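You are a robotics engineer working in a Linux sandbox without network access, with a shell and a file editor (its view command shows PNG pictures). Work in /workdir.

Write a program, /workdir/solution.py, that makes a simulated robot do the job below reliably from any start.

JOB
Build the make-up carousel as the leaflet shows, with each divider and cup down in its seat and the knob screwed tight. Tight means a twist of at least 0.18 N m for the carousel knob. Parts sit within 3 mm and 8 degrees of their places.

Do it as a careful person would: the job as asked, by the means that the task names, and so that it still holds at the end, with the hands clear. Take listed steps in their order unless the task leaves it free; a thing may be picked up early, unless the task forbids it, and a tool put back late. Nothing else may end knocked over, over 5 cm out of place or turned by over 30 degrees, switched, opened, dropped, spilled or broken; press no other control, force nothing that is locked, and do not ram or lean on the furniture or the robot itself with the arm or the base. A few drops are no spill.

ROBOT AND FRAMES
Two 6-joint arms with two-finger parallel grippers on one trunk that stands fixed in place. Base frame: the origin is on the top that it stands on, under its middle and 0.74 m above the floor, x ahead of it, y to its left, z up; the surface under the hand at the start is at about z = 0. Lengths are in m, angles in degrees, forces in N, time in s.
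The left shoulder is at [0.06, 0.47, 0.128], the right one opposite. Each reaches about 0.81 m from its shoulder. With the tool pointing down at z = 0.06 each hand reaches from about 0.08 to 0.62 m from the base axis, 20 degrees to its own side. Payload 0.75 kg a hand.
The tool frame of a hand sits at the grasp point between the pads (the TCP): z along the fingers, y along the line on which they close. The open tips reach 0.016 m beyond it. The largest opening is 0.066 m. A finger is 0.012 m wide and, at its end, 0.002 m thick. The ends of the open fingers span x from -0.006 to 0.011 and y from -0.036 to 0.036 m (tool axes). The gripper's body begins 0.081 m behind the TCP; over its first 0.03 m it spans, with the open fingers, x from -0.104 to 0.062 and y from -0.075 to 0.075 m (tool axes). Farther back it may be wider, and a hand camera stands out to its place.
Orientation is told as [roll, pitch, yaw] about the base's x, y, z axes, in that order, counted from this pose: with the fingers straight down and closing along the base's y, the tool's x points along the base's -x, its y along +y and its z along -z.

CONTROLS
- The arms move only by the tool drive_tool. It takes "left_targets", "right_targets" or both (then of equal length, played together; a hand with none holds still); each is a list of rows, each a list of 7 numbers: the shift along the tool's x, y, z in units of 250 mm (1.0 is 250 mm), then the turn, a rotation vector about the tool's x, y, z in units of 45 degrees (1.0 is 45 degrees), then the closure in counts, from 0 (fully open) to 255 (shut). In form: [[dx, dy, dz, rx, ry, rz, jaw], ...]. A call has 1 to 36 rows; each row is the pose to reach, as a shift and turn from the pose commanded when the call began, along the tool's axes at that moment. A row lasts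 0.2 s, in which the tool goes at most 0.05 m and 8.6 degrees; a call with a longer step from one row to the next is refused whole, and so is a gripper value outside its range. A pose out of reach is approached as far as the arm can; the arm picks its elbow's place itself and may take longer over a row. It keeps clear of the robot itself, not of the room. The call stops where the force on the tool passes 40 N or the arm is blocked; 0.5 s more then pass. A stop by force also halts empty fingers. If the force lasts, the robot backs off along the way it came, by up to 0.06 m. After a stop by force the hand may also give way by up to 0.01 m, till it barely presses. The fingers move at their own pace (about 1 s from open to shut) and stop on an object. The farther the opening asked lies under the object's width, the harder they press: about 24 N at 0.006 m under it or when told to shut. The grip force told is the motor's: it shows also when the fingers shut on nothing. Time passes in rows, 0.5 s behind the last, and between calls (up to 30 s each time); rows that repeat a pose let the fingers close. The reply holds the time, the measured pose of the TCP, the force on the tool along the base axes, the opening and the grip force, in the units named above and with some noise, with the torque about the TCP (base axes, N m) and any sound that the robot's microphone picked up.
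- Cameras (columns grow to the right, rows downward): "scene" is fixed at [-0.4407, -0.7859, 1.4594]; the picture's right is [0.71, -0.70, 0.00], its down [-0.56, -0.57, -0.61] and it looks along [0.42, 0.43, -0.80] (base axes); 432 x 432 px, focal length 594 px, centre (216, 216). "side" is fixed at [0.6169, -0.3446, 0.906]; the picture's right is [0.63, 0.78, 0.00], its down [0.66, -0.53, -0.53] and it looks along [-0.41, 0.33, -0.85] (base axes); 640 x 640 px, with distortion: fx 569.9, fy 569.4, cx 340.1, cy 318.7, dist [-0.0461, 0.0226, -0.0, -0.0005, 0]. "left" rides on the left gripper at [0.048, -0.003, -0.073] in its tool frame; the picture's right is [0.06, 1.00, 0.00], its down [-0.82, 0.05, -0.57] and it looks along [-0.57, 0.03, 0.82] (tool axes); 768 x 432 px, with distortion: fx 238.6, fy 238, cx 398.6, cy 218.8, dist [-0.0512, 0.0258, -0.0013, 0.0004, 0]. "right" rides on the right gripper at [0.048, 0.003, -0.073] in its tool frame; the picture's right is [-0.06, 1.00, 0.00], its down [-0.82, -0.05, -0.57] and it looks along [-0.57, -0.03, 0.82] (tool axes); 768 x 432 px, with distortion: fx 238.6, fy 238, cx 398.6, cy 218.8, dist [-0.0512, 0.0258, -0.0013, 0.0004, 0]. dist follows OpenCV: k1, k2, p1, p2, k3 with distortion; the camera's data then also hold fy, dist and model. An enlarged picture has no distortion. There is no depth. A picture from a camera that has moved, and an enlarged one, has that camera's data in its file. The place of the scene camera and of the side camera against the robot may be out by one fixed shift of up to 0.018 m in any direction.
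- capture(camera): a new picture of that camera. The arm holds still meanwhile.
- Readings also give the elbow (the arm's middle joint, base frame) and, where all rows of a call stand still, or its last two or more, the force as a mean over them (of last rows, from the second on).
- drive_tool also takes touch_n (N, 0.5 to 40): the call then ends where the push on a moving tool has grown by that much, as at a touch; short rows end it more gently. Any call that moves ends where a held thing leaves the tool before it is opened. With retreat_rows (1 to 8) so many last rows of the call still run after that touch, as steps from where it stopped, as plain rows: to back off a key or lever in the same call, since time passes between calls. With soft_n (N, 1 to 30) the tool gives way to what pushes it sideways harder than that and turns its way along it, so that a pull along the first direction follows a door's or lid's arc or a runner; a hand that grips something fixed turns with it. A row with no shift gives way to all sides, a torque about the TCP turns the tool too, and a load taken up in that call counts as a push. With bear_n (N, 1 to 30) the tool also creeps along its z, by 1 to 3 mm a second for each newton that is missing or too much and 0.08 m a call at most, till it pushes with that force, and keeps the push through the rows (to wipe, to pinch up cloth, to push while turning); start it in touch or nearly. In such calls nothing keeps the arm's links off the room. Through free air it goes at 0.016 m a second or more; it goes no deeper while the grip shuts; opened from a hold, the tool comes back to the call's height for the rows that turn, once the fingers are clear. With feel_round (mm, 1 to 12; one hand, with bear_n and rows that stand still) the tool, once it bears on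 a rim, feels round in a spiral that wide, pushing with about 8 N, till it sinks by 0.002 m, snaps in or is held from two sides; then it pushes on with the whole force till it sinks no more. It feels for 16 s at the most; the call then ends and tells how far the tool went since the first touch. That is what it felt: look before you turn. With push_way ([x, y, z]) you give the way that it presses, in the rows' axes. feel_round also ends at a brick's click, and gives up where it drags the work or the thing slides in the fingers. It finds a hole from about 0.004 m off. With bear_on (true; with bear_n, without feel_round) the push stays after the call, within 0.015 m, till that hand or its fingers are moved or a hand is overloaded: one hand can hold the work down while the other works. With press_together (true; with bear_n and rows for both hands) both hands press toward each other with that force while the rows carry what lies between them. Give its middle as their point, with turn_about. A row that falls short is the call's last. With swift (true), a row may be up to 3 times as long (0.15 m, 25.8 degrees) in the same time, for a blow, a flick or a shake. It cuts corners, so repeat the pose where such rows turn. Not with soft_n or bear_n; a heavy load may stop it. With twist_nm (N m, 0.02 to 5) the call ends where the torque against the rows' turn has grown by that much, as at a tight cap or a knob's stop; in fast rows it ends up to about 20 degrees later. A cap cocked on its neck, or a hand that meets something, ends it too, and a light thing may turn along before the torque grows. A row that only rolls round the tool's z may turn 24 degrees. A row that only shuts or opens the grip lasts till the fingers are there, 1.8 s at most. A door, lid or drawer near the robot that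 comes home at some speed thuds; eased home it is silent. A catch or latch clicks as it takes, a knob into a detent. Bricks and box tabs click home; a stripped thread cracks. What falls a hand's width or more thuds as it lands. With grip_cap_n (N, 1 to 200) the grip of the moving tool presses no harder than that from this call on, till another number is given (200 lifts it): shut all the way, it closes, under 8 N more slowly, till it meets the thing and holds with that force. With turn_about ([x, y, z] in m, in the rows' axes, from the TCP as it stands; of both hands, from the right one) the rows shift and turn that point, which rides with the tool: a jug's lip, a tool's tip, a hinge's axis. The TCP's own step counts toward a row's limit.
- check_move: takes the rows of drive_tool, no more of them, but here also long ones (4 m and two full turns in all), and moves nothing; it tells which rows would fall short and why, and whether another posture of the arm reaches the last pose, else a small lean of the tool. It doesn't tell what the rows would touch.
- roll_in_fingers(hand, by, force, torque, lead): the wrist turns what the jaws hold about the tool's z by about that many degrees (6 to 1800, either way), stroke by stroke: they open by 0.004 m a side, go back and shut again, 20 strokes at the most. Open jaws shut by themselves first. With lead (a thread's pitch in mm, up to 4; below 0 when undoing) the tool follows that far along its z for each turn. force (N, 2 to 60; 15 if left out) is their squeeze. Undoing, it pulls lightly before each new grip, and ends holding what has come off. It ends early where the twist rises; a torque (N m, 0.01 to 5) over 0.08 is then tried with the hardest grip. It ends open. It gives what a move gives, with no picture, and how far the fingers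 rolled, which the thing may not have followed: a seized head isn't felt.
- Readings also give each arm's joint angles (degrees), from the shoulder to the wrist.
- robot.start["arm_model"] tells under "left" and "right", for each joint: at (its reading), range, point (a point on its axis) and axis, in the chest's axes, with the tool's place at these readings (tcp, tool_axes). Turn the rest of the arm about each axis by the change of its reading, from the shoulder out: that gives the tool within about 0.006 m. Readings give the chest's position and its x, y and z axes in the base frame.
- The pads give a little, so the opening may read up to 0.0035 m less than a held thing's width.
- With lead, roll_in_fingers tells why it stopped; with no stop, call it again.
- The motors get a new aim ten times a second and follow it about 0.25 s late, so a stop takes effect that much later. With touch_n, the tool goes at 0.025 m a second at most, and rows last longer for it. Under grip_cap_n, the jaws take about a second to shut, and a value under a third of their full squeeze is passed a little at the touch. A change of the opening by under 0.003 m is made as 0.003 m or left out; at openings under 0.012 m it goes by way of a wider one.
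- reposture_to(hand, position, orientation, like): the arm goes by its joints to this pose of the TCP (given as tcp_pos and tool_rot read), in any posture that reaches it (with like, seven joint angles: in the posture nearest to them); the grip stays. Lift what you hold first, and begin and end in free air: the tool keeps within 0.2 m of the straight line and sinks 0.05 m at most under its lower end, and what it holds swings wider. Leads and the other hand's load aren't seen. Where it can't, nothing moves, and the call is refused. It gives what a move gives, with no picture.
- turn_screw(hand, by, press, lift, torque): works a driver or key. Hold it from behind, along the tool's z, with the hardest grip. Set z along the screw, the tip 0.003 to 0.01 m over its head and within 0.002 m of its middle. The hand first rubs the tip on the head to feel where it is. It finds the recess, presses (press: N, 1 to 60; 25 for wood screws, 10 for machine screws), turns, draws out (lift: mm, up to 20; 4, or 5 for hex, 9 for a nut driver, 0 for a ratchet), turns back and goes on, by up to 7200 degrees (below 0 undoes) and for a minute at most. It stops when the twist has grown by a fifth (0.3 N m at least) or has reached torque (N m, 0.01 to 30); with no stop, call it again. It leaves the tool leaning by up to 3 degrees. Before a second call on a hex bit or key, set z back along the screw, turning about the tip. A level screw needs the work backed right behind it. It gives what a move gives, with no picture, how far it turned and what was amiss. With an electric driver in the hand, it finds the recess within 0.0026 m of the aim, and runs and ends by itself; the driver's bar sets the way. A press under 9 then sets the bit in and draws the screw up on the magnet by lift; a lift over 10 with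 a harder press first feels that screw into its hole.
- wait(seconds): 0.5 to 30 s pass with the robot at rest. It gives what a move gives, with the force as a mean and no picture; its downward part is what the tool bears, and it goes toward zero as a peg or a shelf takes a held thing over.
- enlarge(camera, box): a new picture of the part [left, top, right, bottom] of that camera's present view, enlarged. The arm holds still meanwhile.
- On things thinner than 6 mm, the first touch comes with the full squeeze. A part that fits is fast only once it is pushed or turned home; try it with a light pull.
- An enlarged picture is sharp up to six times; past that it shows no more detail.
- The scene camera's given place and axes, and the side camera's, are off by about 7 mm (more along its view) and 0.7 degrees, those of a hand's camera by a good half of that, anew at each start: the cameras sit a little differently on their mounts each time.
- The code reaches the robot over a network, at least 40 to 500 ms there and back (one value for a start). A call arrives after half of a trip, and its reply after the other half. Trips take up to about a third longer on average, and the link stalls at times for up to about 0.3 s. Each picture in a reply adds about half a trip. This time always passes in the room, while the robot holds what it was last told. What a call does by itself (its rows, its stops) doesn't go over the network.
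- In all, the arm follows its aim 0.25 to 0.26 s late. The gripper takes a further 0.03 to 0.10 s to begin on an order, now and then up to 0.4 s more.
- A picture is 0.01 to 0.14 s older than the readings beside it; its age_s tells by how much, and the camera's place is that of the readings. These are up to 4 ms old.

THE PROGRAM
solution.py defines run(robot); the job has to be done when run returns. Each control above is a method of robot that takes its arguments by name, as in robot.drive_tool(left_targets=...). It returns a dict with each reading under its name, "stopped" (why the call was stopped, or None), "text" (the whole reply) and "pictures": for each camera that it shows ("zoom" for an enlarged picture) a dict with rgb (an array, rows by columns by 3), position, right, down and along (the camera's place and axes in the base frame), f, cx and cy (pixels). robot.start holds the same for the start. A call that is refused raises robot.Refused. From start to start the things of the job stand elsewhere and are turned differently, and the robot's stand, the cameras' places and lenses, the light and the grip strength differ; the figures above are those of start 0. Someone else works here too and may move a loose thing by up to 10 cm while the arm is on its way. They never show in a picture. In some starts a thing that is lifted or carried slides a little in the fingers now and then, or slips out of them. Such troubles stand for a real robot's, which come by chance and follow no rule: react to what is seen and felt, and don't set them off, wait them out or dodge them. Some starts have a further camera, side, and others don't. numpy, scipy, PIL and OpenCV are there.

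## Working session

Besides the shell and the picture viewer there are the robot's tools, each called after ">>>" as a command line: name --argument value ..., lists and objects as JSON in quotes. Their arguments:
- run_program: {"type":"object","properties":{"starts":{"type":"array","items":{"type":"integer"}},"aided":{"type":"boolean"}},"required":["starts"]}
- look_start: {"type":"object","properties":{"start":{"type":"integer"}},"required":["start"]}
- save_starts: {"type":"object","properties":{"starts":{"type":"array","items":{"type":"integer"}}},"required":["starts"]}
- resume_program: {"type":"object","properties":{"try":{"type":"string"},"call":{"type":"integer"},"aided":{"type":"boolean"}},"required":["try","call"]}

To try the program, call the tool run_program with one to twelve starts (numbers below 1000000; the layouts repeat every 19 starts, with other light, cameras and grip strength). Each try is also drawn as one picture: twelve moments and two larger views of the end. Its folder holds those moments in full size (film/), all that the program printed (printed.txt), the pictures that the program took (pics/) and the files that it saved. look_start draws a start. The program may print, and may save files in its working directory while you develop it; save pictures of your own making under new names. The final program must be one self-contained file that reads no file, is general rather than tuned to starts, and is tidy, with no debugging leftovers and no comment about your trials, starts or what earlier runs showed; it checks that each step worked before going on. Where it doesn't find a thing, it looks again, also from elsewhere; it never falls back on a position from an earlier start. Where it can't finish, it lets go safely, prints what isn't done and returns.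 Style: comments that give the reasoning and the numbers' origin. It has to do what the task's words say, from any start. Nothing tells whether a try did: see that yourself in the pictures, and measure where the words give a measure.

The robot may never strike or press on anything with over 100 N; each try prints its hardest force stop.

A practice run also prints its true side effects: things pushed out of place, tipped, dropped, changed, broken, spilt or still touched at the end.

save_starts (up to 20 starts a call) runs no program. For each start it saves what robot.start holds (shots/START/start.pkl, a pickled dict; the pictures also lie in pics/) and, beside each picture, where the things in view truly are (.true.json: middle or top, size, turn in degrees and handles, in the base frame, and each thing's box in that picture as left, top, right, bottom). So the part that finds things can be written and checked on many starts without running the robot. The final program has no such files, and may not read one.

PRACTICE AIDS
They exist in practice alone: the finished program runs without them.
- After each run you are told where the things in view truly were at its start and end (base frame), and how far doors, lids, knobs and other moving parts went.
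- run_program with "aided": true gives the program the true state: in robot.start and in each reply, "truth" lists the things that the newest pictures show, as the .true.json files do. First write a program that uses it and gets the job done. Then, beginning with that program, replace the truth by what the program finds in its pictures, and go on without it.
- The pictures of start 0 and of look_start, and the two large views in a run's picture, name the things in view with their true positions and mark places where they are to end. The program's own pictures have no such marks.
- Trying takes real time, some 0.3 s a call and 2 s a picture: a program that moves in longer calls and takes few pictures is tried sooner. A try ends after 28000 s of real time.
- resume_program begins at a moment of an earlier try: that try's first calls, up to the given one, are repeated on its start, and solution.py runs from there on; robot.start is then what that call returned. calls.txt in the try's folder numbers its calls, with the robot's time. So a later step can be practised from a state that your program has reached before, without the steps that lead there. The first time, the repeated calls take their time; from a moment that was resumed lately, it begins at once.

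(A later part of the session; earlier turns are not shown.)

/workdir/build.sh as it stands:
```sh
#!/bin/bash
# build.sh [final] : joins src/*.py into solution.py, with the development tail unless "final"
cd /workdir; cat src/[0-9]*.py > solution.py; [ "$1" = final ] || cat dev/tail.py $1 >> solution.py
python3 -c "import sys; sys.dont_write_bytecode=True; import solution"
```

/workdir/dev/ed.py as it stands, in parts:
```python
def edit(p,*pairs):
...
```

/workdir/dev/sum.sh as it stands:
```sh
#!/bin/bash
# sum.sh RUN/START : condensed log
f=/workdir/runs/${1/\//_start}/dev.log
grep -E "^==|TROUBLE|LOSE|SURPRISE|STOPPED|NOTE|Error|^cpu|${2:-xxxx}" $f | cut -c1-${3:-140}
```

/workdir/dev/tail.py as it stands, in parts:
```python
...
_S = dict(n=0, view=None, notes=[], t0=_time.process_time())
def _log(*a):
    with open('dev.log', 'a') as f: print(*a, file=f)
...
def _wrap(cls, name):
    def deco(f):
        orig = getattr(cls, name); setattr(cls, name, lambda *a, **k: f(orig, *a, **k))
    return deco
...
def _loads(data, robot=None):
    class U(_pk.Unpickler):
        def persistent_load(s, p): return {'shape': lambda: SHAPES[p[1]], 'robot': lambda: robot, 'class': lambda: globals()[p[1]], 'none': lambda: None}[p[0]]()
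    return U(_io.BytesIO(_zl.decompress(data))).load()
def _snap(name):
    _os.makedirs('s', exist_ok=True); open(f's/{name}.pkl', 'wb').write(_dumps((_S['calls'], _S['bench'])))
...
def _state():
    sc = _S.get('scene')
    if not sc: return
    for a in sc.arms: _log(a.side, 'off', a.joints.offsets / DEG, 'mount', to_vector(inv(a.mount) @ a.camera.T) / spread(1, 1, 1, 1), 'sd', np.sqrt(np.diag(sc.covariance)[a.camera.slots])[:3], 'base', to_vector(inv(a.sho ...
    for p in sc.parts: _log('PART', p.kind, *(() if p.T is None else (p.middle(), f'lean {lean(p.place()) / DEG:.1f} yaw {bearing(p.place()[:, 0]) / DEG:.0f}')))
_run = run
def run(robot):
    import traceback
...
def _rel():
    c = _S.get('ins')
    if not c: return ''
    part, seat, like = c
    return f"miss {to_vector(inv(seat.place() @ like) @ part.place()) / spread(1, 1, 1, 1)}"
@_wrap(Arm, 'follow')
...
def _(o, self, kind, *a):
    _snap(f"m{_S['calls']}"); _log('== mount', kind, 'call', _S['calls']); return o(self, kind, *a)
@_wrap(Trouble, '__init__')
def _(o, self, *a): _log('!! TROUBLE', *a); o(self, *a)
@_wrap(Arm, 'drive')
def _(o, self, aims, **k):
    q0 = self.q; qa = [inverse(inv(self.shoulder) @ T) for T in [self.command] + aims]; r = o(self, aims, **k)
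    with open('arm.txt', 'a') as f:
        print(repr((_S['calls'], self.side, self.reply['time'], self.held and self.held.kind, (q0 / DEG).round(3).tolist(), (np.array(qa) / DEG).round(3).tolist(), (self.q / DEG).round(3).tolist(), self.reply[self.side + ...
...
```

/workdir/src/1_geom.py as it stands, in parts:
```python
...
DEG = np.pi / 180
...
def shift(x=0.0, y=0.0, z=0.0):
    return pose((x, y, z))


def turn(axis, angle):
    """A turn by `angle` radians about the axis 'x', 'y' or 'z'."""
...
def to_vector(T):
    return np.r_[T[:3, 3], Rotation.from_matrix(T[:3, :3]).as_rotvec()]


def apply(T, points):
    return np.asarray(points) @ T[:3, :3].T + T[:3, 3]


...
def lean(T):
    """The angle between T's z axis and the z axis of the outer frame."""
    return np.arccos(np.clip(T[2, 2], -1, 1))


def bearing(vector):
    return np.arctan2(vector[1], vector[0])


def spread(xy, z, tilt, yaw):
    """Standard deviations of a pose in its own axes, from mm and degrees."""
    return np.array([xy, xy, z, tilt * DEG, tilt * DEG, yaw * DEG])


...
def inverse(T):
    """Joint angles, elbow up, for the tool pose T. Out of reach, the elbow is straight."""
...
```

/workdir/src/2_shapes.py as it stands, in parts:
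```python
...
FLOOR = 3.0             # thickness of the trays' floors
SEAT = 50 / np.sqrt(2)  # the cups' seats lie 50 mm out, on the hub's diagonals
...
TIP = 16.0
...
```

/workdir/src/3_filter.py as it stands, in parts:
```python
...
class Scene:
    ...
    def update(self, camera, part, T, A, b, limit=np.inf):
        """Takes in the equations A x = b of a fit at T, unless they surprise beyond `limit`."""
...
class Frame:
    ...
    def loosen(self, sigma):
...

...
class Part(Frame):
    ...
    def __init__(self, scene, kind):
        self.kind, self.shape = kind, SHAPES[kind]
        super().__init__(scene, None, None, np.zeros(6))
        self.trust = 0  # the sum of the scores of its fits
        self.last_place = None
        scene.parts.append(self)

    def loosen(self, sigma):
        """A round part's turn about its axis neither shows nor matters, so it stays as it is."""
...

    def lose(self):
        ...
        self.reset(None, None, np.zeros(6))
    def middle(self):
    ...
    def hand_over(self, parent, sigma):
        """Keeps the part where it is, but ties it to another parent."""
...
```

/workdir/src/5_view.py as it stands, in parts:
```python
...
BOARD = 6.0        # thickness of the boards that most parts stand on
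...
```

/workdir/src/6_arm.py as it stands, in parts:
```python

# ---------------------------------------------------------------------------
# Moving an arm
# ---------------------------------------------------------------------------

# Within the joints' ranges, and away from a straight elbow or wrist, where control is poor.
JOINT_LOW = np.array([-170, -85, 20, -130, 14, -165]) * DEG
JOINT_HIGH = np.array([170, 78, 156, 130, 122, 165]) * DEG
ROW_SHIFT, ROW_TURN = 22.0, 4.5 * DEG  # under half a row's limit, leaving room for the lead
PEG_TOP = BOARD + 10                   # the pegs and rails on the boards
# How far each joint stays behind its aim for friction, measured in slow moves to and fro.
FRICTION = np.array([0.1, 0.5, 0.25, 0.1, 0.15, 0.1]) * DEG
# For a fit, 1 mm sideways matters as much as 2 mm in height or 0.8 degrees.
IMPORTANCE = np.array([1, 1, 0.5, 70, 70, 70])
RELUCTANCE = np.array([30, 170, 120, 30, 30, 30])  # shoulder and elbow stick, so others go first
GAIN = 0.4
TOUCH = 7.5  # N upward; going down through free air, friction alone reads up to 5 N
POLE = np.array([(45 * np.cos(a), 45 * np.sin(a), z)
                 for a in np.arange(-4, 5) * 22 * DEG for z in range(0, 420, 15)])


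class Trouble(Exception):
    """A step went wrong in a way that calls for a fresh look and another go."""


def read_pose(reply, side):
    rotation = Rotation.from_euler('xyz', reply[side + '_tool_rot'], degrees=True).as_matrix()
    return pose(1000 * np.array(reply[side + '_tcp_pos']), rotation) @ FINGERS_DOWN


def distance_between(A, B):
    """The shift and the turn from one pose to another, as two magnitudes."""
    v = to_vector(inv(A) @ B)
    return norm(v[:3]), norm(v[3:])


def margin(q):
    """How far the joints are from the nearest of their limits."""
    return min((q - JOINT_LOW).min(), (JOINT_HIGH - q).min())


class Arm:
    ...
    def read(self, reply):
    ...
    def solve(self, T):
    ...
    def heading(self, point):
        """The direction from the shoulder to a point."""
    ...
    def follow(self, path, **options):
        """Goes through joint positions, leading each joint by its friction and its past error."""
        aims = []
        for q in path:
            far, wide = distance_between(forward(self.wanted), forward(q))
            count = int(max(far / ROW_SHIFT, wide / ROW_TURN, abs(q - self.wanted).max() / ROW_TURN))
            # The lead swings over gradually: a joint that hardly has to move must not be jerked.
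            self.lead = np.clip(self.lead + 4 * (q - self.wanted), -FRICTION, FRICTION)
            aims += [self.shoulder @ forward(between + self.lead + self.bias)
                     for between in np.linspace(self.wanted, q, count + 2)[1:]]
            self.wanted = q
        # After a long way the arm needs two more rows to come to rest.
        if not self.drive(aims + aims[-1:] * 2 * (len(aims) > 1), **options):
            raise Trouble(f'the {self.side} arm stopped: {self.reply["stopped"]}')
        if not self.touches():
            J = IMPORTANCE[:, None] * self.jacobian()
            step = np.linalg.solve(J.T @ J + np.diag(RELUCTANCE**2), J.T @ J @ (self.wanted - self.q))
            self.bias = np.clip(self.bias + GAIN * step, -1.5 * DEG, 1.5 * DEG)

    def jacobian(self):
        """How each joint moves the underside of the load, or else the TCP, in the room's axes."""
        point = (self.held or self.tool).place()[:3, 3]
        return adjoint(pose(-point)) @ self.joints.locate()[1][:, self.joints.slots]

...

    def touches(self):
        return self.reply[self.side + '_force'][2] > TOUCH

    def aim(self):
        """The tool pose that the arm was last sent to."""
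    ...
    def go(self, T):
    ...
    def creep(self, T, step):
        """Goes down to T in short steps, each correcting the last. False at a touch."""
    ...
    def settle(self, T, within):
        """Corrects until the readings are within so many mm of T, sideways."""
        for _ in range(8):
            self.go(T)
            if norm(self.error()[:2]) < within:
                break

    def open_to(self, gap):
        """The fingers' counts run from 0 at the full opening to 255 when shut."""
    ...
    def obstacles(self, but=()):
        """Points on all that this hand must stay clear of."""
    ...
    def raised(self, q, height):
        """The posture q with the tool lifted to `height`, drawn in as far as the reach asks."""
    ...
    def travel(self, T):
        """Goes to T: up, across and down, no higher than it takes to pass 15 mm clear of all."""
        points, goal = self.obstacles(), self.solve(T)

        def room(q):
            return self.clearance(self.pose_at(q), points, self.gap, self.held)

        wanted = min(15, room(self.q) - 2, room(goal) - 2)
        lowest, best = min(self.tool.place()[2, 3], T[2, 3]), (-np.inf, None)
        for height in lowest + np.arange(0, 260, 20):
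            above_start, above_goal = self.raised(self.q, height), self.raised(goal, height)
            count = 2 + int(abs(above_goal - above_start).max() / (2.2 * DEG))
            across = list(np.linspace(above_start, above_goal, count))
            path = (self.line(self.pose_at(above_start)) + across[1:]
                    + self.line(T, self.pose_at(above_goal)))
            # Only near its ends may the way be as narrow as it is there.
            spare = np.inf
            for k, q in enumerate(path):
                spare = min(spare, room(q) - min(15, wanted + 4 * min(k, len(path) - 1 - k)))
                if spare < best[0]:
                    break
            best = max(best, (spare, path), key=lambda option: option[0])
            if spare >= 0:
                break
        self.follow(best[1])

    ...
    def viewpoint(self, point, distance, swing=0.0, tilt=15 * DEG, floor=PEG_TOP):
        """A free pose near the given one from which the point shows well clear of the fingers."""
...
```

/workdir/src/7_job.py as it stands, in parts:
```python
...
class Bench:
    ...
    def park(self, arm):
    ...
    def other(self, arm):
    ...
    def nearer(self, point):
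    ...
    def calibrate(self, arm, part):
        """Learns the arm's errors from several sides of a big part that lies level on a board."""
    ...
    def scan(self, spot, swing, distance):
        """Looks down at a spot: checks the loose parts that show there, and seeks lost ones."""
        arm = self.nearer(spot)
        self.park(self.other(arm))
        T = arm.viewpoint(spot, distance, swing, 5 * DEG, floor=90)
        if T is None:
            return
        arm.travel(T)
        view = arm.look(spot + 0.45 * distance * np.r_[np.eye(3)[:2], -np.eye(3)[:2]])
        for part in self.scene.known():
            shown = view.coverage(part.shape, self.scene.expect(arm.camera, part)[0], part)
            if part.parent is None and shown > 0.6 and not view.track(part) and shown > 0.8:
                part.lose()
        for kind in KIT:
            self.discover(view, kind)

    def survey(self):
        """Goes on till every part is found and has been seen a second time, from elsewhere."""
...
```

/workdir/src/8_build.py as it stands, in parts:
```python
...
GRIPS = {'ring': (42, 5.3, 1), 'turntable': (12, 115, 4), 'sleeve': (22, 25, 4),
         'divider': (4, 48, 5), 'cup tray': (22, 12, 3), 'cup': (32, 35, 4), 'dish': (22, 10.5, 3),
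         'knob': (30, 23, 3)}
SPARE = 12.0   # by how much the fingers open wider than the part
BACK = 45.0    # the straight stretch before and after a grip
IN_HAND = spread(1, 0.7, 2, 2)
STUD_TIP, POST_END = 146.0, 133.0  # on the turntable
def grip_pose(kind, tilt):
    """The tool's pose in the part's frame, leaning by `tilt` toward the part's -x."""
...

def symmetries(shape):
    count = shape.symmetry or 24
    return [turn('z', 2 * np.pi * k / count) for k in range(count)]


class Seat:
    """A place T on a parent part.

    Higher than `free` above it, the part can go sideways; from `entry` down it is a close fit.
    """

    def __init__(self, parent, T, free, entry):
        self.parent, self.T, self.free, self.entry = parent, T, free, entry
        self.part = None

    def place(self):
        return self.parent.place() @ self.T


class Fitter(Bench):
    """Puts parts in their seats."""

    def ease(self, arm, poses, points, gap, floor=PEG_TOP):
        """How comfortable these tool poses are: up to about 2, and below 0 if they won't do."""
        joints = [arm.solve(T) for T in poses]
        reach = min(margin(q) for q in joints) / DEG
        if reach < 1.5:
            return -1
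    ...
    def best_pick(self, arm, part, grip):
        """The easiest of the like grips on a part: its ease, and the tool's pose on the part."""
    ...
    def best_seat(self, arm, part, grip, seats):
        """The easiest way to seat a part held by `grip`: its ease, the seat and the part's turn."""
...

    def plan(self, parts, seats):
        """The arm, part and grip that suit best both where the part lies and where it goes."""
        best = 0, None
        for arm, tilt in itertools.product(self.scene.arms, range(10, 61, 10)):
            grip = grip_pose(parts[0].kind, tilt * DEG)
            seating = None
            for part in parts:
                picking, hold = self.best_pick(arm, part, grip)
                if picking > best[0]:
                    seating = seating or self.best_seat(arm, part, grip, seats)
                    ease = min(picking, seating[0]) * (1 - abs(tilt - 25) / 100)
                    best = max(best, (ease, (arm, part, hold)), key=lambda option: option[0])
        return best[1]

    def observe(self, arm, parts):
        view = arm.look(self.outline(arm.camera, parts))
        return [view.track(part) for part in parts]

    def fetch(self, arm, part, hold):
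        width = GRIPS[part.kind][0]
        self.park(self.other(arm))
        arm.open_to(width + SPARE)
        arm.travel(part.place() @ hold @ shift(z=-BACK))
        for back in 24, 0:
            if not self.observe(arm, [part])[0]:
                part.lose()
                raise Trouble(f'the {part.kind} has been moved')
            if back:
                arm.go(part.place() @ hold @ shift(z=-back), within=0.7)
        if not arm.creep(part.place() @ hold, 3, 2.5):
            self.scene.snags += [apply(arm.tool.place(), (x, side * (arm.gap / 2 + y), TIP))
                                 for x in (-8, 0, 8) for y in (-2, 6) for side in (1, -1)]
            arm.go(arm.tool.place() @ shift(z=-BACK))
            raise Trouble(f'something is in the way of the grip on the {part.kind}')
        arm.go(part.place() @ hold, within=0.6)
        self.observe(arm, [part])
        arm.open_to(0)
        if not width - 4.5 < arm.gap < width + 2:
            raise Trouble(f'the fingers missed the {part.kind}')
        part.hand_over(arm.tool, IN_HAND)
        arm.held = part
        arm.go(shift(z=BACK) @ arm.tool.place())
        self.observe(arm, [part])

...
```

```bash
cd /workdir; python3 - <<'E'
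import sys; sys.path.insert(0,'dev'); from ed import edit
edit('src/6_arm.py',
(("# For a fit, 1 mm sideways","TOUCH = 7.5"),""),
(("        if not self.touches():\n            J =","    def touches"),'''        if not self.touches():
            self.bias = np.clip(self.bias + 0.5 * (self.wanted - self.q), -1.5 * DEG, 1.5 * DEG)

    def error(self):
        """How far the load, or else the TCP, is from where it was sent."""
        point = self.held.T[:3, 3] if self.held else np.zeros(3)
        return apply(self.tool.place(), point) - apply(self.aim(), point)

'''),
("for _ in range(8):\n            self.go(T)","for _ in range(6):\n            self.go(T)"),
("        lowest, best = min(self.tool.place()[2, 3], T[2, 3]), (-np.inf, None)\n",
 """        lowest, best = min(self.aim()[2, 3], T[2, 3]), (-np.inf, None)
        if norm(self.aim()[:2, 3] - T[:2, 3]) > 40:  # small parts may have been moved unseen
            lowest = max(lowest, OVER_SMALL_PARTS + (TIP if self.held is None else 60))
"""),
("self.raised(self.q, height), self.raised(goal, height)","self.raised(self.wanted, height), self.raised(goal, height)"),
("PEG_TOP = BOARD + 10                   # the pegs and rails on the boards\n","PEG_TOP = BOARD + 10                   # the pegs and rails on the boards\nOVER_SMALL_PARTS = BOARD + 64\n"),
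)
edit('src/3_filter.py',("        self.last_place = None\n","        self.last_place = self.seat = None\n"))
edit('src/7_job.py',("if part.parent is None and shown > 0.6","if part.parent is None and shown > 0.6"))
edit('src/8_build.py',
(("def symmetries","class Seat"),'''def symmetries(shape):
    """The turns that leave a part as it was. Plain cream parts also go in upside down."""
    count = shape.symmetry or 24
    turns = [turn('z', 2 * np.pi * k / count) for k in range(count)]
    over = shift(z=shape.height) @ turn('x', np.pi)
    return turns + [over @ T for T in turns if shape.colour == 'cream']


'''),
(("    def __init__(self, parent, T, free, entry)","class Fitter"),'''    def __init__(self, parent, T, free, entry):
        self.parent, self.T, self.free, self.entry = parent, T, free, entry
        self.part = None

    def place(self):
        return self.parent.place() @ self.T

    def miss(self, part):
        """Where the part's middle is against its place, and how far its axis leans."""
        T = inv(self.place()) @ part.place()
        return apply(T, part.shape.middle) - part.shape.middle, min(lean(T), np.pi - lean(T))


'''),
(("    def plan(self","    def observe"),'''    def plan(self, parts, seats):
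        """The arm, part and grip that suit best both where the part lies and where it goes."""
        best = 0, None
        tilts = sorted(range(-60, 61, 10), key=lambda tilt: abs(tilt - 22))
        for tilt, arm in itertools.product(tilts, self.scene.arms):
            grip, weight = grip_pose(parts[0].kind, tilt * DEG), 1 - abs(tilt - 22) / 120
            seating = None
            for part in parts:
                picking, hold = self.best_pick(arm, part, grip)
                if picking * weight > best[0]:
                    seating = seating or self.best_seat(arm, part, grip, seats)
                    best = max(best, (min(picking, seating[0]) * weight, (arm, part, hold)),
                               key=lambda option: option[0])
        return best[1]

'''),
(("    def fetch(self",None),'''    def grasp(self, arm, part, hold):
        """Comes in along the fingers, looking as it goes, and shuts them on the part."""
        width = GRIPS[part.kind][0]
        self.park(self.other(arm))
        arm.open_to(width + SPARE)
        arm.travel(part.place() @ hold @ shift(z=-BACK))
        for back in 22, 0:
            if not self.observe(arm, [part])[0]:
                part.lose()
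                raise Trouble(f'the {part.kind} has been moved')
            if not arm.creep(part.place() @ hold @ shift(z=-back), 8 if back else 3):
                self.scene.snags += [apply(arm.tool.place(), (x, side * (arm.gap / 2 + y), TIP))
                                     for x in (-8, 0, 8) for y in (-2, 6) for side in (1, -1)]
                raise Trouble(f'something is in the way of the grip on the {part.kind}')
        self.observe(arm, [part])
        arm.settle(part.place() @ hold, 1)
        arm.open_to(0)
        if not width - 4.5 < arm.gap < width + 2:
            raise Trouble(f'the fingers missed the {part.kind}')
        part.hand_over(arm.tool, IN_HAND)

    def fetch(self, arm, part, hold):
        self.grasp(arm, part, hold)
        arm.held, self.scene.snags = part, []
        arm.go(shift(z=BACK) @ arm.aim())
        self.observe(arm, [part])

    def watch(self, arm):
        """Takes the free hand's camera to where it sees the whole carousel from the side."""
        T = arm.viewpoint(apply(self.foot.place(), [0, 0, 90]), 310, tilt=35 * DEG)
        if T is not None and distance_between(T, arm.tool.place())[0] > 20:
            arm.travel(T)

    def check(self, part, seat):
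        """Both cameras look at a part and at what it goes on."""
        part.loosen(spread(0.2, 0.2, 0.4, 0.4))
        seat.parent.loosen(spread(0.2, 0.05, 0.1, 1))
        return [self.observe(arm, [seat.parent, part]) for arm in self.scene.arms]

    def insert(self, arm, part, seat, like):
        def goal(height):
            return seat.place() @ shift(z=height) @ like @ inv(part.T)

        arm.travel(goal(seat.free + 20))
        self.watch(self.other(arm))
        self.check(part, seat)
        arm.creep(goal(seat.free + 5), 4)
        for _ in range(4):
            self.check(part, seat)
            arm.creep(goal(seat.entry + 4), 4)
            arm.settle(goal(seat.entry + 3.5), 0.6)
            if arm.creep(goal(seat.entry - 6), 2):
                self.check(part, seat)
                arm.creep(goal(min(4, seat.entry - 7)), 8)
                arm.creep(goal(-4), 1.5)
            self.check(part, seat)
            if seat.miss(part)[0][2] < 1:
                return
            arm.go(goal(seat.entry + 12))
        raise Trouble(f'the {part.kind} does not go in')

    def release(self, arm, part, parent):
        part.hand_over(parent, IN_HAND)
        arm.held = None
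        arm.open_to(GRIPS[part.kind][0] + SPARE)
        arm.go(arm.aim() @ shift(z=-BACK))

    def mount(self, kind, seats):
        self.survey()
        plan = self.plan([part for part in self.kit[kind] if part.seat is None], seats)
        if plan is None:
            raise Trouble(f'no way to seat a {kind}')
        arm, part, hold = plan
        self.fetch(arm, part, hold)
        _, seat, like = self.best_seat(arm, part, inv(part.T), seats)
        self.insert(arm, part, seat, like)
        self.release(arm, part, seat.parent)
        self.check(part, seat)
        seat.part, part.seat = part, seat

    def spin(self, angle):
        """Turns the turntable by its post."""
        turntable, options = self.turntable, []
        way = [turn('z', part) for part in np.linspace(0, angle, 20)]
        for arm in self.scene.arms:
            points = arm.obstacles()
            for tilt, like in itertools.product((10, 20, 30), symmetries(turntable.shape)):
                hold = like @ grip_pose('turntable', tilt * DEG)
                poses = [turntable.place() @ T @ hold @ shift(z=-back)
                         for T in (way[0], way[10], way[-1]) for back in (0, BACK)]
                if np.ptp([arm.solve(T)[5] for T in poses]) < np.pi:
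                    options.append((self.ease(arm, poses[:1] + poses[1::2], points, 24), arm, hold))
        _, arm, hold = max(options, key=lambda option: option[0])
        self.grasp(arm, turntable, hold)
        start = turntable.place()
        arm.follow([arm.solve(start @ T @ inv(start) @ arm.aim()) for T in way])
        self.release(arm, turntable, self.foot)
        self.observe(arm, [turntable])
'''))
open('src/9_run.py','w').write('''

# ---------------------------------------------------------------------------
# The leaflet's steps
# ---------------------------------------------------------------------------

class Job(Fitter):
    def __init__(self, robot):
        super().__init__(robot)

        def on_post(z):
            return [Seat(self.turntable, shift(z=z), STUD_TIP - z, POST_END - z)]

        quarters = symmetries(self.turntable.shape)
        self.steps = [
            ('ring', [Seat(self.foot, shift(z=16), 35, 35)]),
            ('turntable', [Seat(self.foot, shift(z=25), 26, 26)]),
            ('sleeve', on_post(30)),
            ('divider', [Seat(self.turntable, T @ shift(49.5, 0, FLOOR), 27, 11) for T in quarters]),
            ('cup tray', on_post(64)),
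            ('sleeve', on_post(84)),
            ('cup', [Seat(self.tray, T @ shift(SEAT, SEAT, FLOOR), 10, 10) for T in quarters]),
            ('dish', on_post(118))]

    def present(self, slots):
        """The post bars the way to the far slots, so a free one is turned toward the dividers."""
        divider = next(part for part in self.kit['divider'] if part.seat is None)
        for _ in range(3):
            centre = self.turntable.place()[:3, 3]
            toward = self.nearer(divider.middle()).heading(centre) + np.pi
            angle = min(((toward - bearing(slot.place()[:3, 3] - centre) + np.pi) % (2 * np.pi) - np.pi
                         for slot in slots), key=abs)
            if abs(angle) < 52 * DEG:
                return
            self.spin(np.clip(angle + np.sign(angle) * 45 * DEG, -90 * DEG, 90 * DEG))

    def recover(self):
        for arm in self.scene.arms:
            if arm.held:
                raise RuntimeError('holding')
            if arm.tool.place()[2, 3] < 200:
                arm.go(arm.aim() @ shift(z=-BACK))

    def build(self):
        for kind, seats in self.steps:
            troubles = 0
            while free := [seat for seat in seats if seat.part is None]:
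                try:
                    if kind == 'divider':
                        self.present(free)
                    self.mount(kind, free)
                except Trouble:
                    troubles += 1
                    if troubles > 3:
                        raise
                    self.recover()


def run(robot):
    job = Job(robot)
    job.park(job.right)
    job.calibrate(job.left, job.turntable)
    job.park(job.left)
    job.calibrate(job.right, job.tray)
    job.survey()
    job.build()
''')
edit('dev/tail.py',
("    return f\"miss {to_vector(inv(seat.place() @ like) @ part.place()) / spread(1, 1, 1, 1)}\"","    return f\"miss {to_vector(inv(seat.place()) @ part.place() @ inv(like)) / spread(1, 1, 1, 1)}\" if part.T is not None else ''"),
(", 'lead', (a.lead / DEG).ravel())",")"),
("_log('== mount', kind, 'call', _S['calls']); return o(self, kind, *a)","_log('== mount', kind, 'call', _S['calls']); return o(self, kind, *a)\n@_wrap(Fitter, 'spin')\ndef _(o, self, a):\n    _S['ins'] = None; _snap(f\"m{_S['calls']}\"); _log('== spin', round(a / DEG), 'call', _S['calls']); return o(self, a)\n@_wrap(Job, 'build')\ndef _(o, self):\n    o(self); _snap(f\"m{_S['calls']}\"); _log('== built call', _S['calls'])"),
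("_run = run\n","""def _resume(robot):
    \"\"\"The snapshot, among those embedded as _SNAPS, whose arms stand as robot.start says.\"\"\"
    import base64
    options = [_loads(base64.b64decode(d), robot) for d in _SNAPS]
    calls, job = min(options, key=lambda o: sum(norm(a.q - inverse(inv(a.shoulder) @ read_pose(robot.start, a.side))) for a in o[1].scene.arms))
    _S.update(calls=calls, bench=job, robot=robot, scene=job.scene)
    for a in job.scene.arms: a.read(robot.start)
    return job
_run = run
"""))
E
./build.sh
```

```text
(no output)
```

>>> run_program --starts '[23,20,21,22]'

```text
start 23: the program ran to its end; ended at 400 s after 204 calls; force stops 0; side effects: mc ring is still touched; picture: runs/020_start23/film.png
truly, at the start (base frame, m): carousel foot middle [0.343, 0.031, 0.026], turned 177.0 degrees; glide ring middle [0.217, 0.123, 0.01], turned -87.0 degrees; turntable tray middle [0.358, 0.246, 0.079], turned 178.0 degrees; carousel divider middle [0.19, 0.371, 0.035], turned 0.0 degrees; carousel divider middle [0.19, 0.321, 0.035], turned 0.0 degrees; carousel divider middle [0.191, 0.271, 0.035], turned 0.0 degrees; carousel divider middle [0.191, 0.221, 0.035], turned 0.0 degrees; carousel sleeve middle [0.253, -0.103, 0.023], turned -89.0 degrees; cup tray middle [0.362, -0.253, 0.016], turned -89.0 degrees; brush cup middle [0.181, -0.102, 0.029], turned -89.0 degrees; brush cup middle [0.182, -0.17, 0.029], turned -89.0 degrees; brush cup middle [0.216, -0.25, 0.029], turned 152.0 degrees; brush cup middle [0.199, -0.321, 0.029], turned 78.0 degrees; carousel sleeve middle [0.23, -0.198, 0.023], turned -121.0 degrees; ring dish middle [0.406, -0.097, 0.014], turned 12.0 degrees; carousel knob middle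 [0.328, -0.111, 0.022], turned 91.0 degrees
truly, at the end (base frame, m): carousel foot middle [0.342, 0.037, 0.026], turned 176.0 degrees; glide ring middle [0.343, 0.037, 0.058], turned -42.0 degrees; turntable tray middle [0.358, 0.246, 0.079], turned 178.0 degrees; carousel divider middle [0.19, 0.371, 0.035], turned 0.0 degrees; carousel divider middle [0.19, 0.321, 0.035], turned 0.0 degrees; carousel divider middle [0.191, 0.271, 0.035], turned 0.0 degrees; carousel divider middle [0.191, 0.221, 0.035], turned 0.0 degrees; carousel sleeve middle [0.253, -0.103, 0.023], turned -89.0 degrees; cup tray middle [0.362, -0.253, 0.016], turned -89.0 degrees; brush cup middle [0.181, -0.102, 0.029], turned -89.0 degrees; brush cup middle [0.182, -0.17, 0.029], turned -89.0 degrees; brush cup middle [0.216, -0.25, 0.029], turned 152.0 degrees; brush cup middle [0.199, -0.321, 0.029], turned 78.0 degrees; carousel sleeve middle [0.23, -0.198, 0.023], turned -121.0 degrees; ring dish middle [0.406, -0.097, 0.014], turned 12.0 degrees; carousel knob middle [0.328, -0.111, 0.022], turned 91.0 degrees

start 20: the program ran to its end; ended at 306 s after 97 calls; force stops 0; side effects: none; picture: runs/020_start20/film.png
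truly, at the start (base frame, m): carousel foot middle [0.255, 0.072, 0.026], turned -95.0 degrees; glide ring middle [0.262, 0.192, 0.011], turned -170.0 degrees; turntable tray middle [0.395, 0.351, 0.079], turned -81.0 degrees; carousel divider middle [0.228, 0.421, 0.035], turned 3.0 degrees; carousel divider middle [0.23, 0.371, 0.035], turned 3.0 degrees; carousel divider middle [0.232, 0.321, 0.035], turned 3.0 degrees; carousel divider middle [0.235, 0.272, 0.035], turned 3.0 degrees; carousel sleeve middle [0.321, -0.039, 0.023], turned -14.0 degrees; cup tray middle [0.408, -0.207, 0.016], turned -90.0 degrees; brush cup middle [0.252, -0.053, 0.029], turned 28.0 degrees; brush cup middle [0.23, -0.121, 0.029], turned -90.0 degrees; brush cup middle [0.276, -0.184, 0.029], turned 177.0 degrees; brush cup middle [0.2, -0.289, 0.029], turned -4.0 degrees; carousel sleeve middle [0.224, -0.178, 0.023], turned -111.0 degrees; ring dish middle [0.388, -0.002, 0.012], turned 102.0 degrees; carousel knob middle [0.427, -0.094, 0.022], turned 33.0 degrees
truly, at the end (base frame, m): carousel foot middle [0.255, 0.072, 0.026], turned -95.0 degrees; glide ring middle [0.262, 0.19, 0.011], turned 175.0 degrees; turntable tray middle [0.395, 0.351, 0.079], turned -81.0 degrees; carousel divider middle [0.228, 0.421, 0.035], turned 3.0 degrees; carousel divider middle [0.23, 0.371, 0.035], turned 3.0 degrees; carousel divider middle [0.232, 0.321, 0.035], turned 3.0 degrees; carousel divider middle [0.235, 0.272, 0.035], turned 3.0 degrees; carousel sleeve middle [0.321, -0.039, 0.023], turned -14.0 degrees; cup tray middle [0.408, -0.207, 0.016], turned -90.0 degrees; brush cup middle [0.252, -0.053, 0.029], turned 28.0 degrees; brush cup middle [0.23, -0.121, 0.029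], turned -90.0 degrees; brush cup middle [0.276, -0.184, 0.029], turned 177.0 degrees; brush cup middle [0.2, -0.289, 0.029], turned -4.0 degrees; carousel sleeve middle [0.224, -0.178, 0.023], turned -111.0 degrees; ring dish middle [0.388, -0.002, 0.012], turned 102.0 degrees; carousel knob middle [0.427, -0.094, 0.022], turned 33.0 degrees

start 21: the program ran to its end; ended at 1586 s after 1019 calls; force stops 0; side effects: none; picture: runs/020_start21/film.png
truly, at the start (base frame, m): carousel foot middle [0.252, 0.037, 0.026], turned -83.0 degrees; glide ring middle [0.192, 0.165, 0.011], turned -90.0 degrees; turntable tray middle [0.347, 0.265, 0.079], turned -90.0 degrees; carousel divider middle [0.192, 0.375, 0.035], turned 0.0 degrees; carousel divider middle [0.192, 0.325, 0.035], turned 0.0 degrees; carousel divider middle [0.192, 0.275, 0.035], turned 0.0 degrees; carousel divider middle [0.192, 0.225, 0.035], turned 0.0 degrees; carousel sleeve middle [0.194, -0.071, 0.023], turned 76.0 degrees; cup tray middle [0.358, -0.257, 0.016], turned -90.0 degrees; brush cup middle [0.206, -0.117, 0.029], turned -172.0 degrees; brush cup middle [0.218, -0.177, 0.029], turned 13.0 degrees; brush cup middle [0.18, -0.239, 0.029], turned -90.0 degrees; brush cup middle [0.085, -0.304, 0.023], turned -105.0 degrees; carousel sleeve middle [0.236, -0.264, 0.023], turned -77.0 degrees; ring dish middle [0.408, -0.023, 0.008], turned -5.0 degrees; carousel knob middle [0.406, -0.148, 0.022], turned -32.0 degrees
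truly, at the end (base frame, m): carousel foot middle [0.252, 0.036, 0.026], turned -83.0 degrees; glide ring middle [0.252, 0.036, 0.021], turned -100.0 degrees; turntable tray middle [0.252, 0.036, 0.098], turned -86.0 degrees; carousel divider middle [0.247, 0.084, 0.057], turned -86.0 degrees; carousel divider middle [0.3, 0.04, 0.057], turned -176.0 degrees; carousel divider middle [0.205, 0.033, 0.057], turned 5.0 degrees; carousel divider middle [0.256, -0.011, 0.057], turned 94.0 degrees; carousel sleeve middle [0.252, 0.037, 0.072], turned -176.0 degrees; cup tray middle [0.253, 0.036, 0.099], turned 4.0 degrees; brush cup middle [0.29, 0.004, 0.115], turned -137.0 degrees; brush cup middle [0.219, -0.001, 0.115], turned 18.0 degrees; brush cup middle [0.285, 0.074, 0.115], turned -86.0 degrees; brush cup middle [0.215, 0.069, 0.115], turned 20.0 degrees; carousel sleeve middle [0.253, 0.036, 0.126], turned 4.0 degrees; ring dish middle [0.253, 0.037, 0.151], turned 4.0 degrees; carousel knob middle [0.406, -0.148, 0.022], turned -32.0 degrees

start 22: the program ran to its end; ended at 1404 s after 955 calls; force stops 0; side effects: none; picture: runs/020_start22/film.png
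truly, at the start (base frame, m): carousel foot middle [0.257, 0.038, 0.026], turned -93.0 degrees; glide ring middle [0.218, 0.16, 0.011], turned -63.0 degrees; turntable tray middle [0.358, 0.288, 0.079], turned 3.0 degrees; carousel divider middle [0.192, 0.375, 0.035], turned 0.0 degrees; carousel divider middle [0.192, 0.325, 0.035], turned 0.0 degrees; carousel divider middle [0.192, 0.275, 0.035], turned 0.0 degrees; carousel divider middle [0.192, 0.225, 0.035], turned 0.0 degrees; carousel sleeve middle [0.228, -0.314, 0.023], turned 120.0 degrees; cup tray middle [0.349, -0.249, 0.016], turned -88.0 degrees; brush cup middle [0.136, -0.1, 0.029], turned 0.0 degrees; brush cup middle [0.185, -0.169, 0.029], turned 40.0 degrees; brush cup middle [0.245, -0.243, 0.029], turned -1.0 degrees; brush cup middle [0.151, -0.356, 0.026], turned -60.0 degrees; carousel sleeve middle [0.24, -0.171, 0.023], turned -88.0 degrees; ring dish middle [0.347, -0.099, 0.014], turned 30.0 degrees; carousel knob middle [0.374, 0.036, 0.016], turned -128.0 degrees
truly, at the end (base frame, m): carousel foot middle [0.257, 0.038, 0.026], turned -93.0 degrees; glide ring middle [0.258, 0.038, 0.021], turned -80.0 degrees; turntable tray middle [0.257, 0.038, 0.098], turned -12.0 degrees; carousel divider middle [0.267, 0.085, 0.057], turned -102.0 degrees; carousel divider middle [0.211, 0.048, 0.057], turned -12.0 degrees; carousel divider middle [0.248, -0.008, 0.057], turned 78.0 degrees; carousel divider middle [0.304, 0.029, 0.057], turned 168.0 degrees; carousel sleeve middle [0.258, 0.038, 0.126], turned 168.0 degrees; cup tray middle [0.257, 0.038, 0.099], turned 169.0 degrees; brush cup middle [0.217, 0.01, 0.115], turned -15.0 degrees; brush cup middle [0.299, 0.066,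 0.115], turned 31.0 degrees; brush cup middle [0.285, -0.003, 0.115], turned 31.0 degrees; brush cup middle [0.229, 0.08, 0.115], turned 144.0 degrees; carousel sleeve middle [0.257, 0.039, 0.072], turned -15.0 degrees; ring dish middle [0.347, -0.099, 0.014], turned 30.0 degrees; carousel knob middle [0.374, 0.036, 0.016], turned -128.0 degrees
```

```bash
cd /workdir; for s in 20 21 22 23; do echo "#### $s"; dev/sum.sh 020/$s xxxx 120| grep -v "== mount"; done
```

```text
#### 20
== fetch ring left [258. 191.  10.] tilt 20 q [-48.  23. 105. -15.  54. 125.]
   SURPRISE ring
   STOPPED 97 stopped in row 6 (left hand): the held thing left the tool; the commanded pose is now the measured one
   NOTE 97 {'stopped in row 6 (left hand)': 'the held thing left the tool; the commanded pose is now the measured one'}
!! TROUBLE the left arm stopped: stopped in row 6 (left hand): the held thing left the tool; the commanded pose is now t
    raise RuntimeError('holding')
RuntimeError: holding
cpu 28
#### 21
== fetch ring left [196. 162.   9.] tilt 10 q [-65.  12. 120.  -7.  35.   3.]
== insert ring in hand [ 1.11 -0.66 -0.39 -0.16  0.19  0.04]
== fetch turntable left [350. 265.  79.] tilt 20 q [-42.   2. 110.  11.  53. -44.]
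== insert turntable in hand [ 0.01 -0.58 -2.03  0.11  0.05  0.16]
   SURPRISE turntable
   SURPRISE turntable
== fetch sleeve left [197. -73.  22.] tilt 20 q [-71.  44.  68. -19.  50.  46.]
== insert sleeve in hand [ 1.9  -0.48 -0.5  -0.08  0.21 -0.04]
== fetch divider left [194. 273.  33.] tilt 20 q [-72.  -8. 135.  19.  48. -82.]
== insert divider in hand [ 2.09 -0.59 -2.13  0.34 -1.57 -0.04]
== spin -90 call 318
== fetch divider left [194. 222.  34.] tilt 20 q [-75.   1. 126.  19.  49. -85.]
== insert divider in hand [ 1.93 -0.66 -1.23 -0.34 -1.5  -0.11]
== spin -90 call 404
== fetch divider left [193. 323.  34.] tilt 10 q [-55. -17. 139.   4.  51. -54.]
== insert divider in hand [ 0.43 -0.45 -0.76  0.49  0.14 -0.11]
== spin -90 call 488
== fetch divider left [192. 373.  34.] tilt 10 q [-42. -27. 145.   2.  54. -40.]
== insert divider in hand [-0.12 -0.62 -0.52 -0.13  0.09 -0.15]
!! TROUBLE no way to seat a cup tray
!! TROUBLE no way to seat a cup tray
== fetch cup tray right [ 362. -259.   16.] tilt 30 q [ 46.  38.  86. -17.  79. -36.]
== insert cup tray in hand [-0.7   0.72 -1.1   0.11 -0.09 -0.06]
== fetch sleeve right [ 239. -267.   23.] tilt 20 q [ 59.  -2. 134. -21.  35.  64.]
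== insert sleeve in hand [-0.18  0.74 -0.15  0.36  0.03 -0.13]
== fetch cup right [ 183. -241.   28.] tilt 20 q [ 62.  -9. 139.   2.  30.   3.]
== insert cup in hand [-1.22  0.57 -1.02 -0.11 -0.43  0.4 ]
   SURPRISE cup tray
   SURPRISE cup tray
== fetch cup right [ 221. -180.   28.] tilt 20 q [ 61.   5. 125.   1.  30.   4.]
== insert cup in hand [-1.07  0.56 -0.93  0.18 -0.21  0.09]
== fetch cup right [ 209. -120.   28.] tilt 20 q [ 68.  13. 115.  -3.  32.  13.]
== insert cup in hand [-0.11  0.5  -0.78 -0.19 -0.09  0.1 ]
== fetch cup right [  88. -307.   22.] tilt 20 q [105. -11. 142. -20.  57. 119.]
== insert cup in hand [ 0.08  0.59 -1.01  0.06 -0.13 -0.28]
== fetch dish right [411. -25.   8.] tilt 10 q [ 49.  54.  53.  10.  64. -39.]
== insert dish in hand [-0.41  0.49 -0.26 -0.28 -0.   -0.22]
== built call 1019
cpu 99
#### 22
== fetch ring left [217. 158.   9.] tilt 10 q [-58.  16. 117. -14.  36.  37.]
!! TROUBLE something is in the way of the grip on the ring
== fetch ring left [217. 160.  10.] tilt 10 q [-64.  16. 116.   3.  38. -26.]
== insert ring in hand [-0.33 -0.68 -0.87 -0.06  0.28 -0.34]
== fetch turntable left [358. 288.  79.] tilt 20 q [-39.   2. 110.  14.  53. -52.]
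   LOSE turntable [358. 288.  79.]
!! TROUBLE the turntable has been moved
== fetch turntable left [347. 219.  79.] tilt 20 q [-49.  10. 102.  16.  57. -63.]
== insert turntable in hand [-0.59 -0.58 -1.83  0.03 -0.28 -0.1 ]
== fetch sleeve left [ 238. -172.   23.] tilt 40 q [-70.  56.  55. -23.  31.  29.]
== insert sleeve in hand [-0.23 -0.53 -0.11  0.16 -0.31 -0.06]
== fetch divider left [192. 325.  33.] tilt 20 q [-67. -18. 142.  22.  49. -84.]
== insert divider in hand [ 0.96 -0.53 -0.78 -0.25 -0.69 -0.12]
== spin -90 call 340
== fetch divider left [192. 275.  34.] tilt 20 q [-73.  -7. 135.  24.  48. -92.]
== insert divider in hand [ 1.12 -0.51 -1.64  0.14 -0.9  -0.11]
== spin -90 call 426
== fetch divider left [191. 226.  34.] tilt 20 q [-76.   3. 125.  22.  51. -93.]
== insert divider in hand [ 1.33 -0.62 -1.23 -0.1  -0.48 -0.09]
== spin -90 call 526
== fetch divider left [192. 376.  34.] tilt 10 q [-43. -25. 144.   5.  54. -50.]
== insert divider in hand [-0.63 -0.66 -1.09  0.07 -0.16 -0.03]
!! TROUBLE no way to seat a cup tray
!! TROUBLE no way to seat a cup tray
== fetch cup tray right [ 347. -250.   16.] tilt 30 q [29. 41. 81. 15. 85. 19.]
== insert cup tray in hand [-0.1   0.79  0.39  0.06 -0.04  0.17]
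== fetch sleeve right [ 226. -314.   23.] tilt 10 q [ 45.  -7. 137.  -3.  40.  13.]
== insert sleeve in hand [ 0.33  0.5  -1.03  0.09  0.13  0.3 ]
== fetch cup right [135. -99.  28.] tilt 20 q [ 78.  13. 115.   3.  31.  -9.]
== insert cup in hand [ 0.25  0.37 -0.96 -0.03 -0.25  0.01]
   SURPRISE cup tray
   SURPRISE cup tray
== fetch cup right [ 243. -243.   29.] tilt 20 q [ 53.  -2. 132.  -5.  29.   8.]
== insert cup in hand [ 0.81  0.39 -0.2   0.17 -0.14  0.13]
   SURPRISE cup tray
   SURPRISE cup tray
== fetch cup right [ 183. -169.   29.] tilt 20 q [ 70.   5. 125.  -7.  30.  14.]
== insert cup in hand [ 1.76  0.38 -0.25  0.21  0.02  0.78]
== fetch cup right [ 149. -355.   26.] tilt 20 q [ 55. -14. 140.  -2.  60. 146.]
== insert cup in hand [-0.42  0.24 -0.43 -1.13  0.86  0.73]
!! TROUBLE no way to seat a dish
!! TROUBLE no way to seat a dish
!! TROUBLE no way to seat a dish
!! TROUBLE no way to seat a dish
cpu 102
#### 23
== fetch ring left [228. 116.  10.] tilt 20 q [-63.  25. 102.  -3.  52.  31.]
== insert ring in hand [ 0.21 -0.32 -1.64  0.11 -0.12 -0.02]
!! TROUBLE the ring does not go in
    raise RuntimeError('holding')
RuntimeError: holding
cpu 34
```

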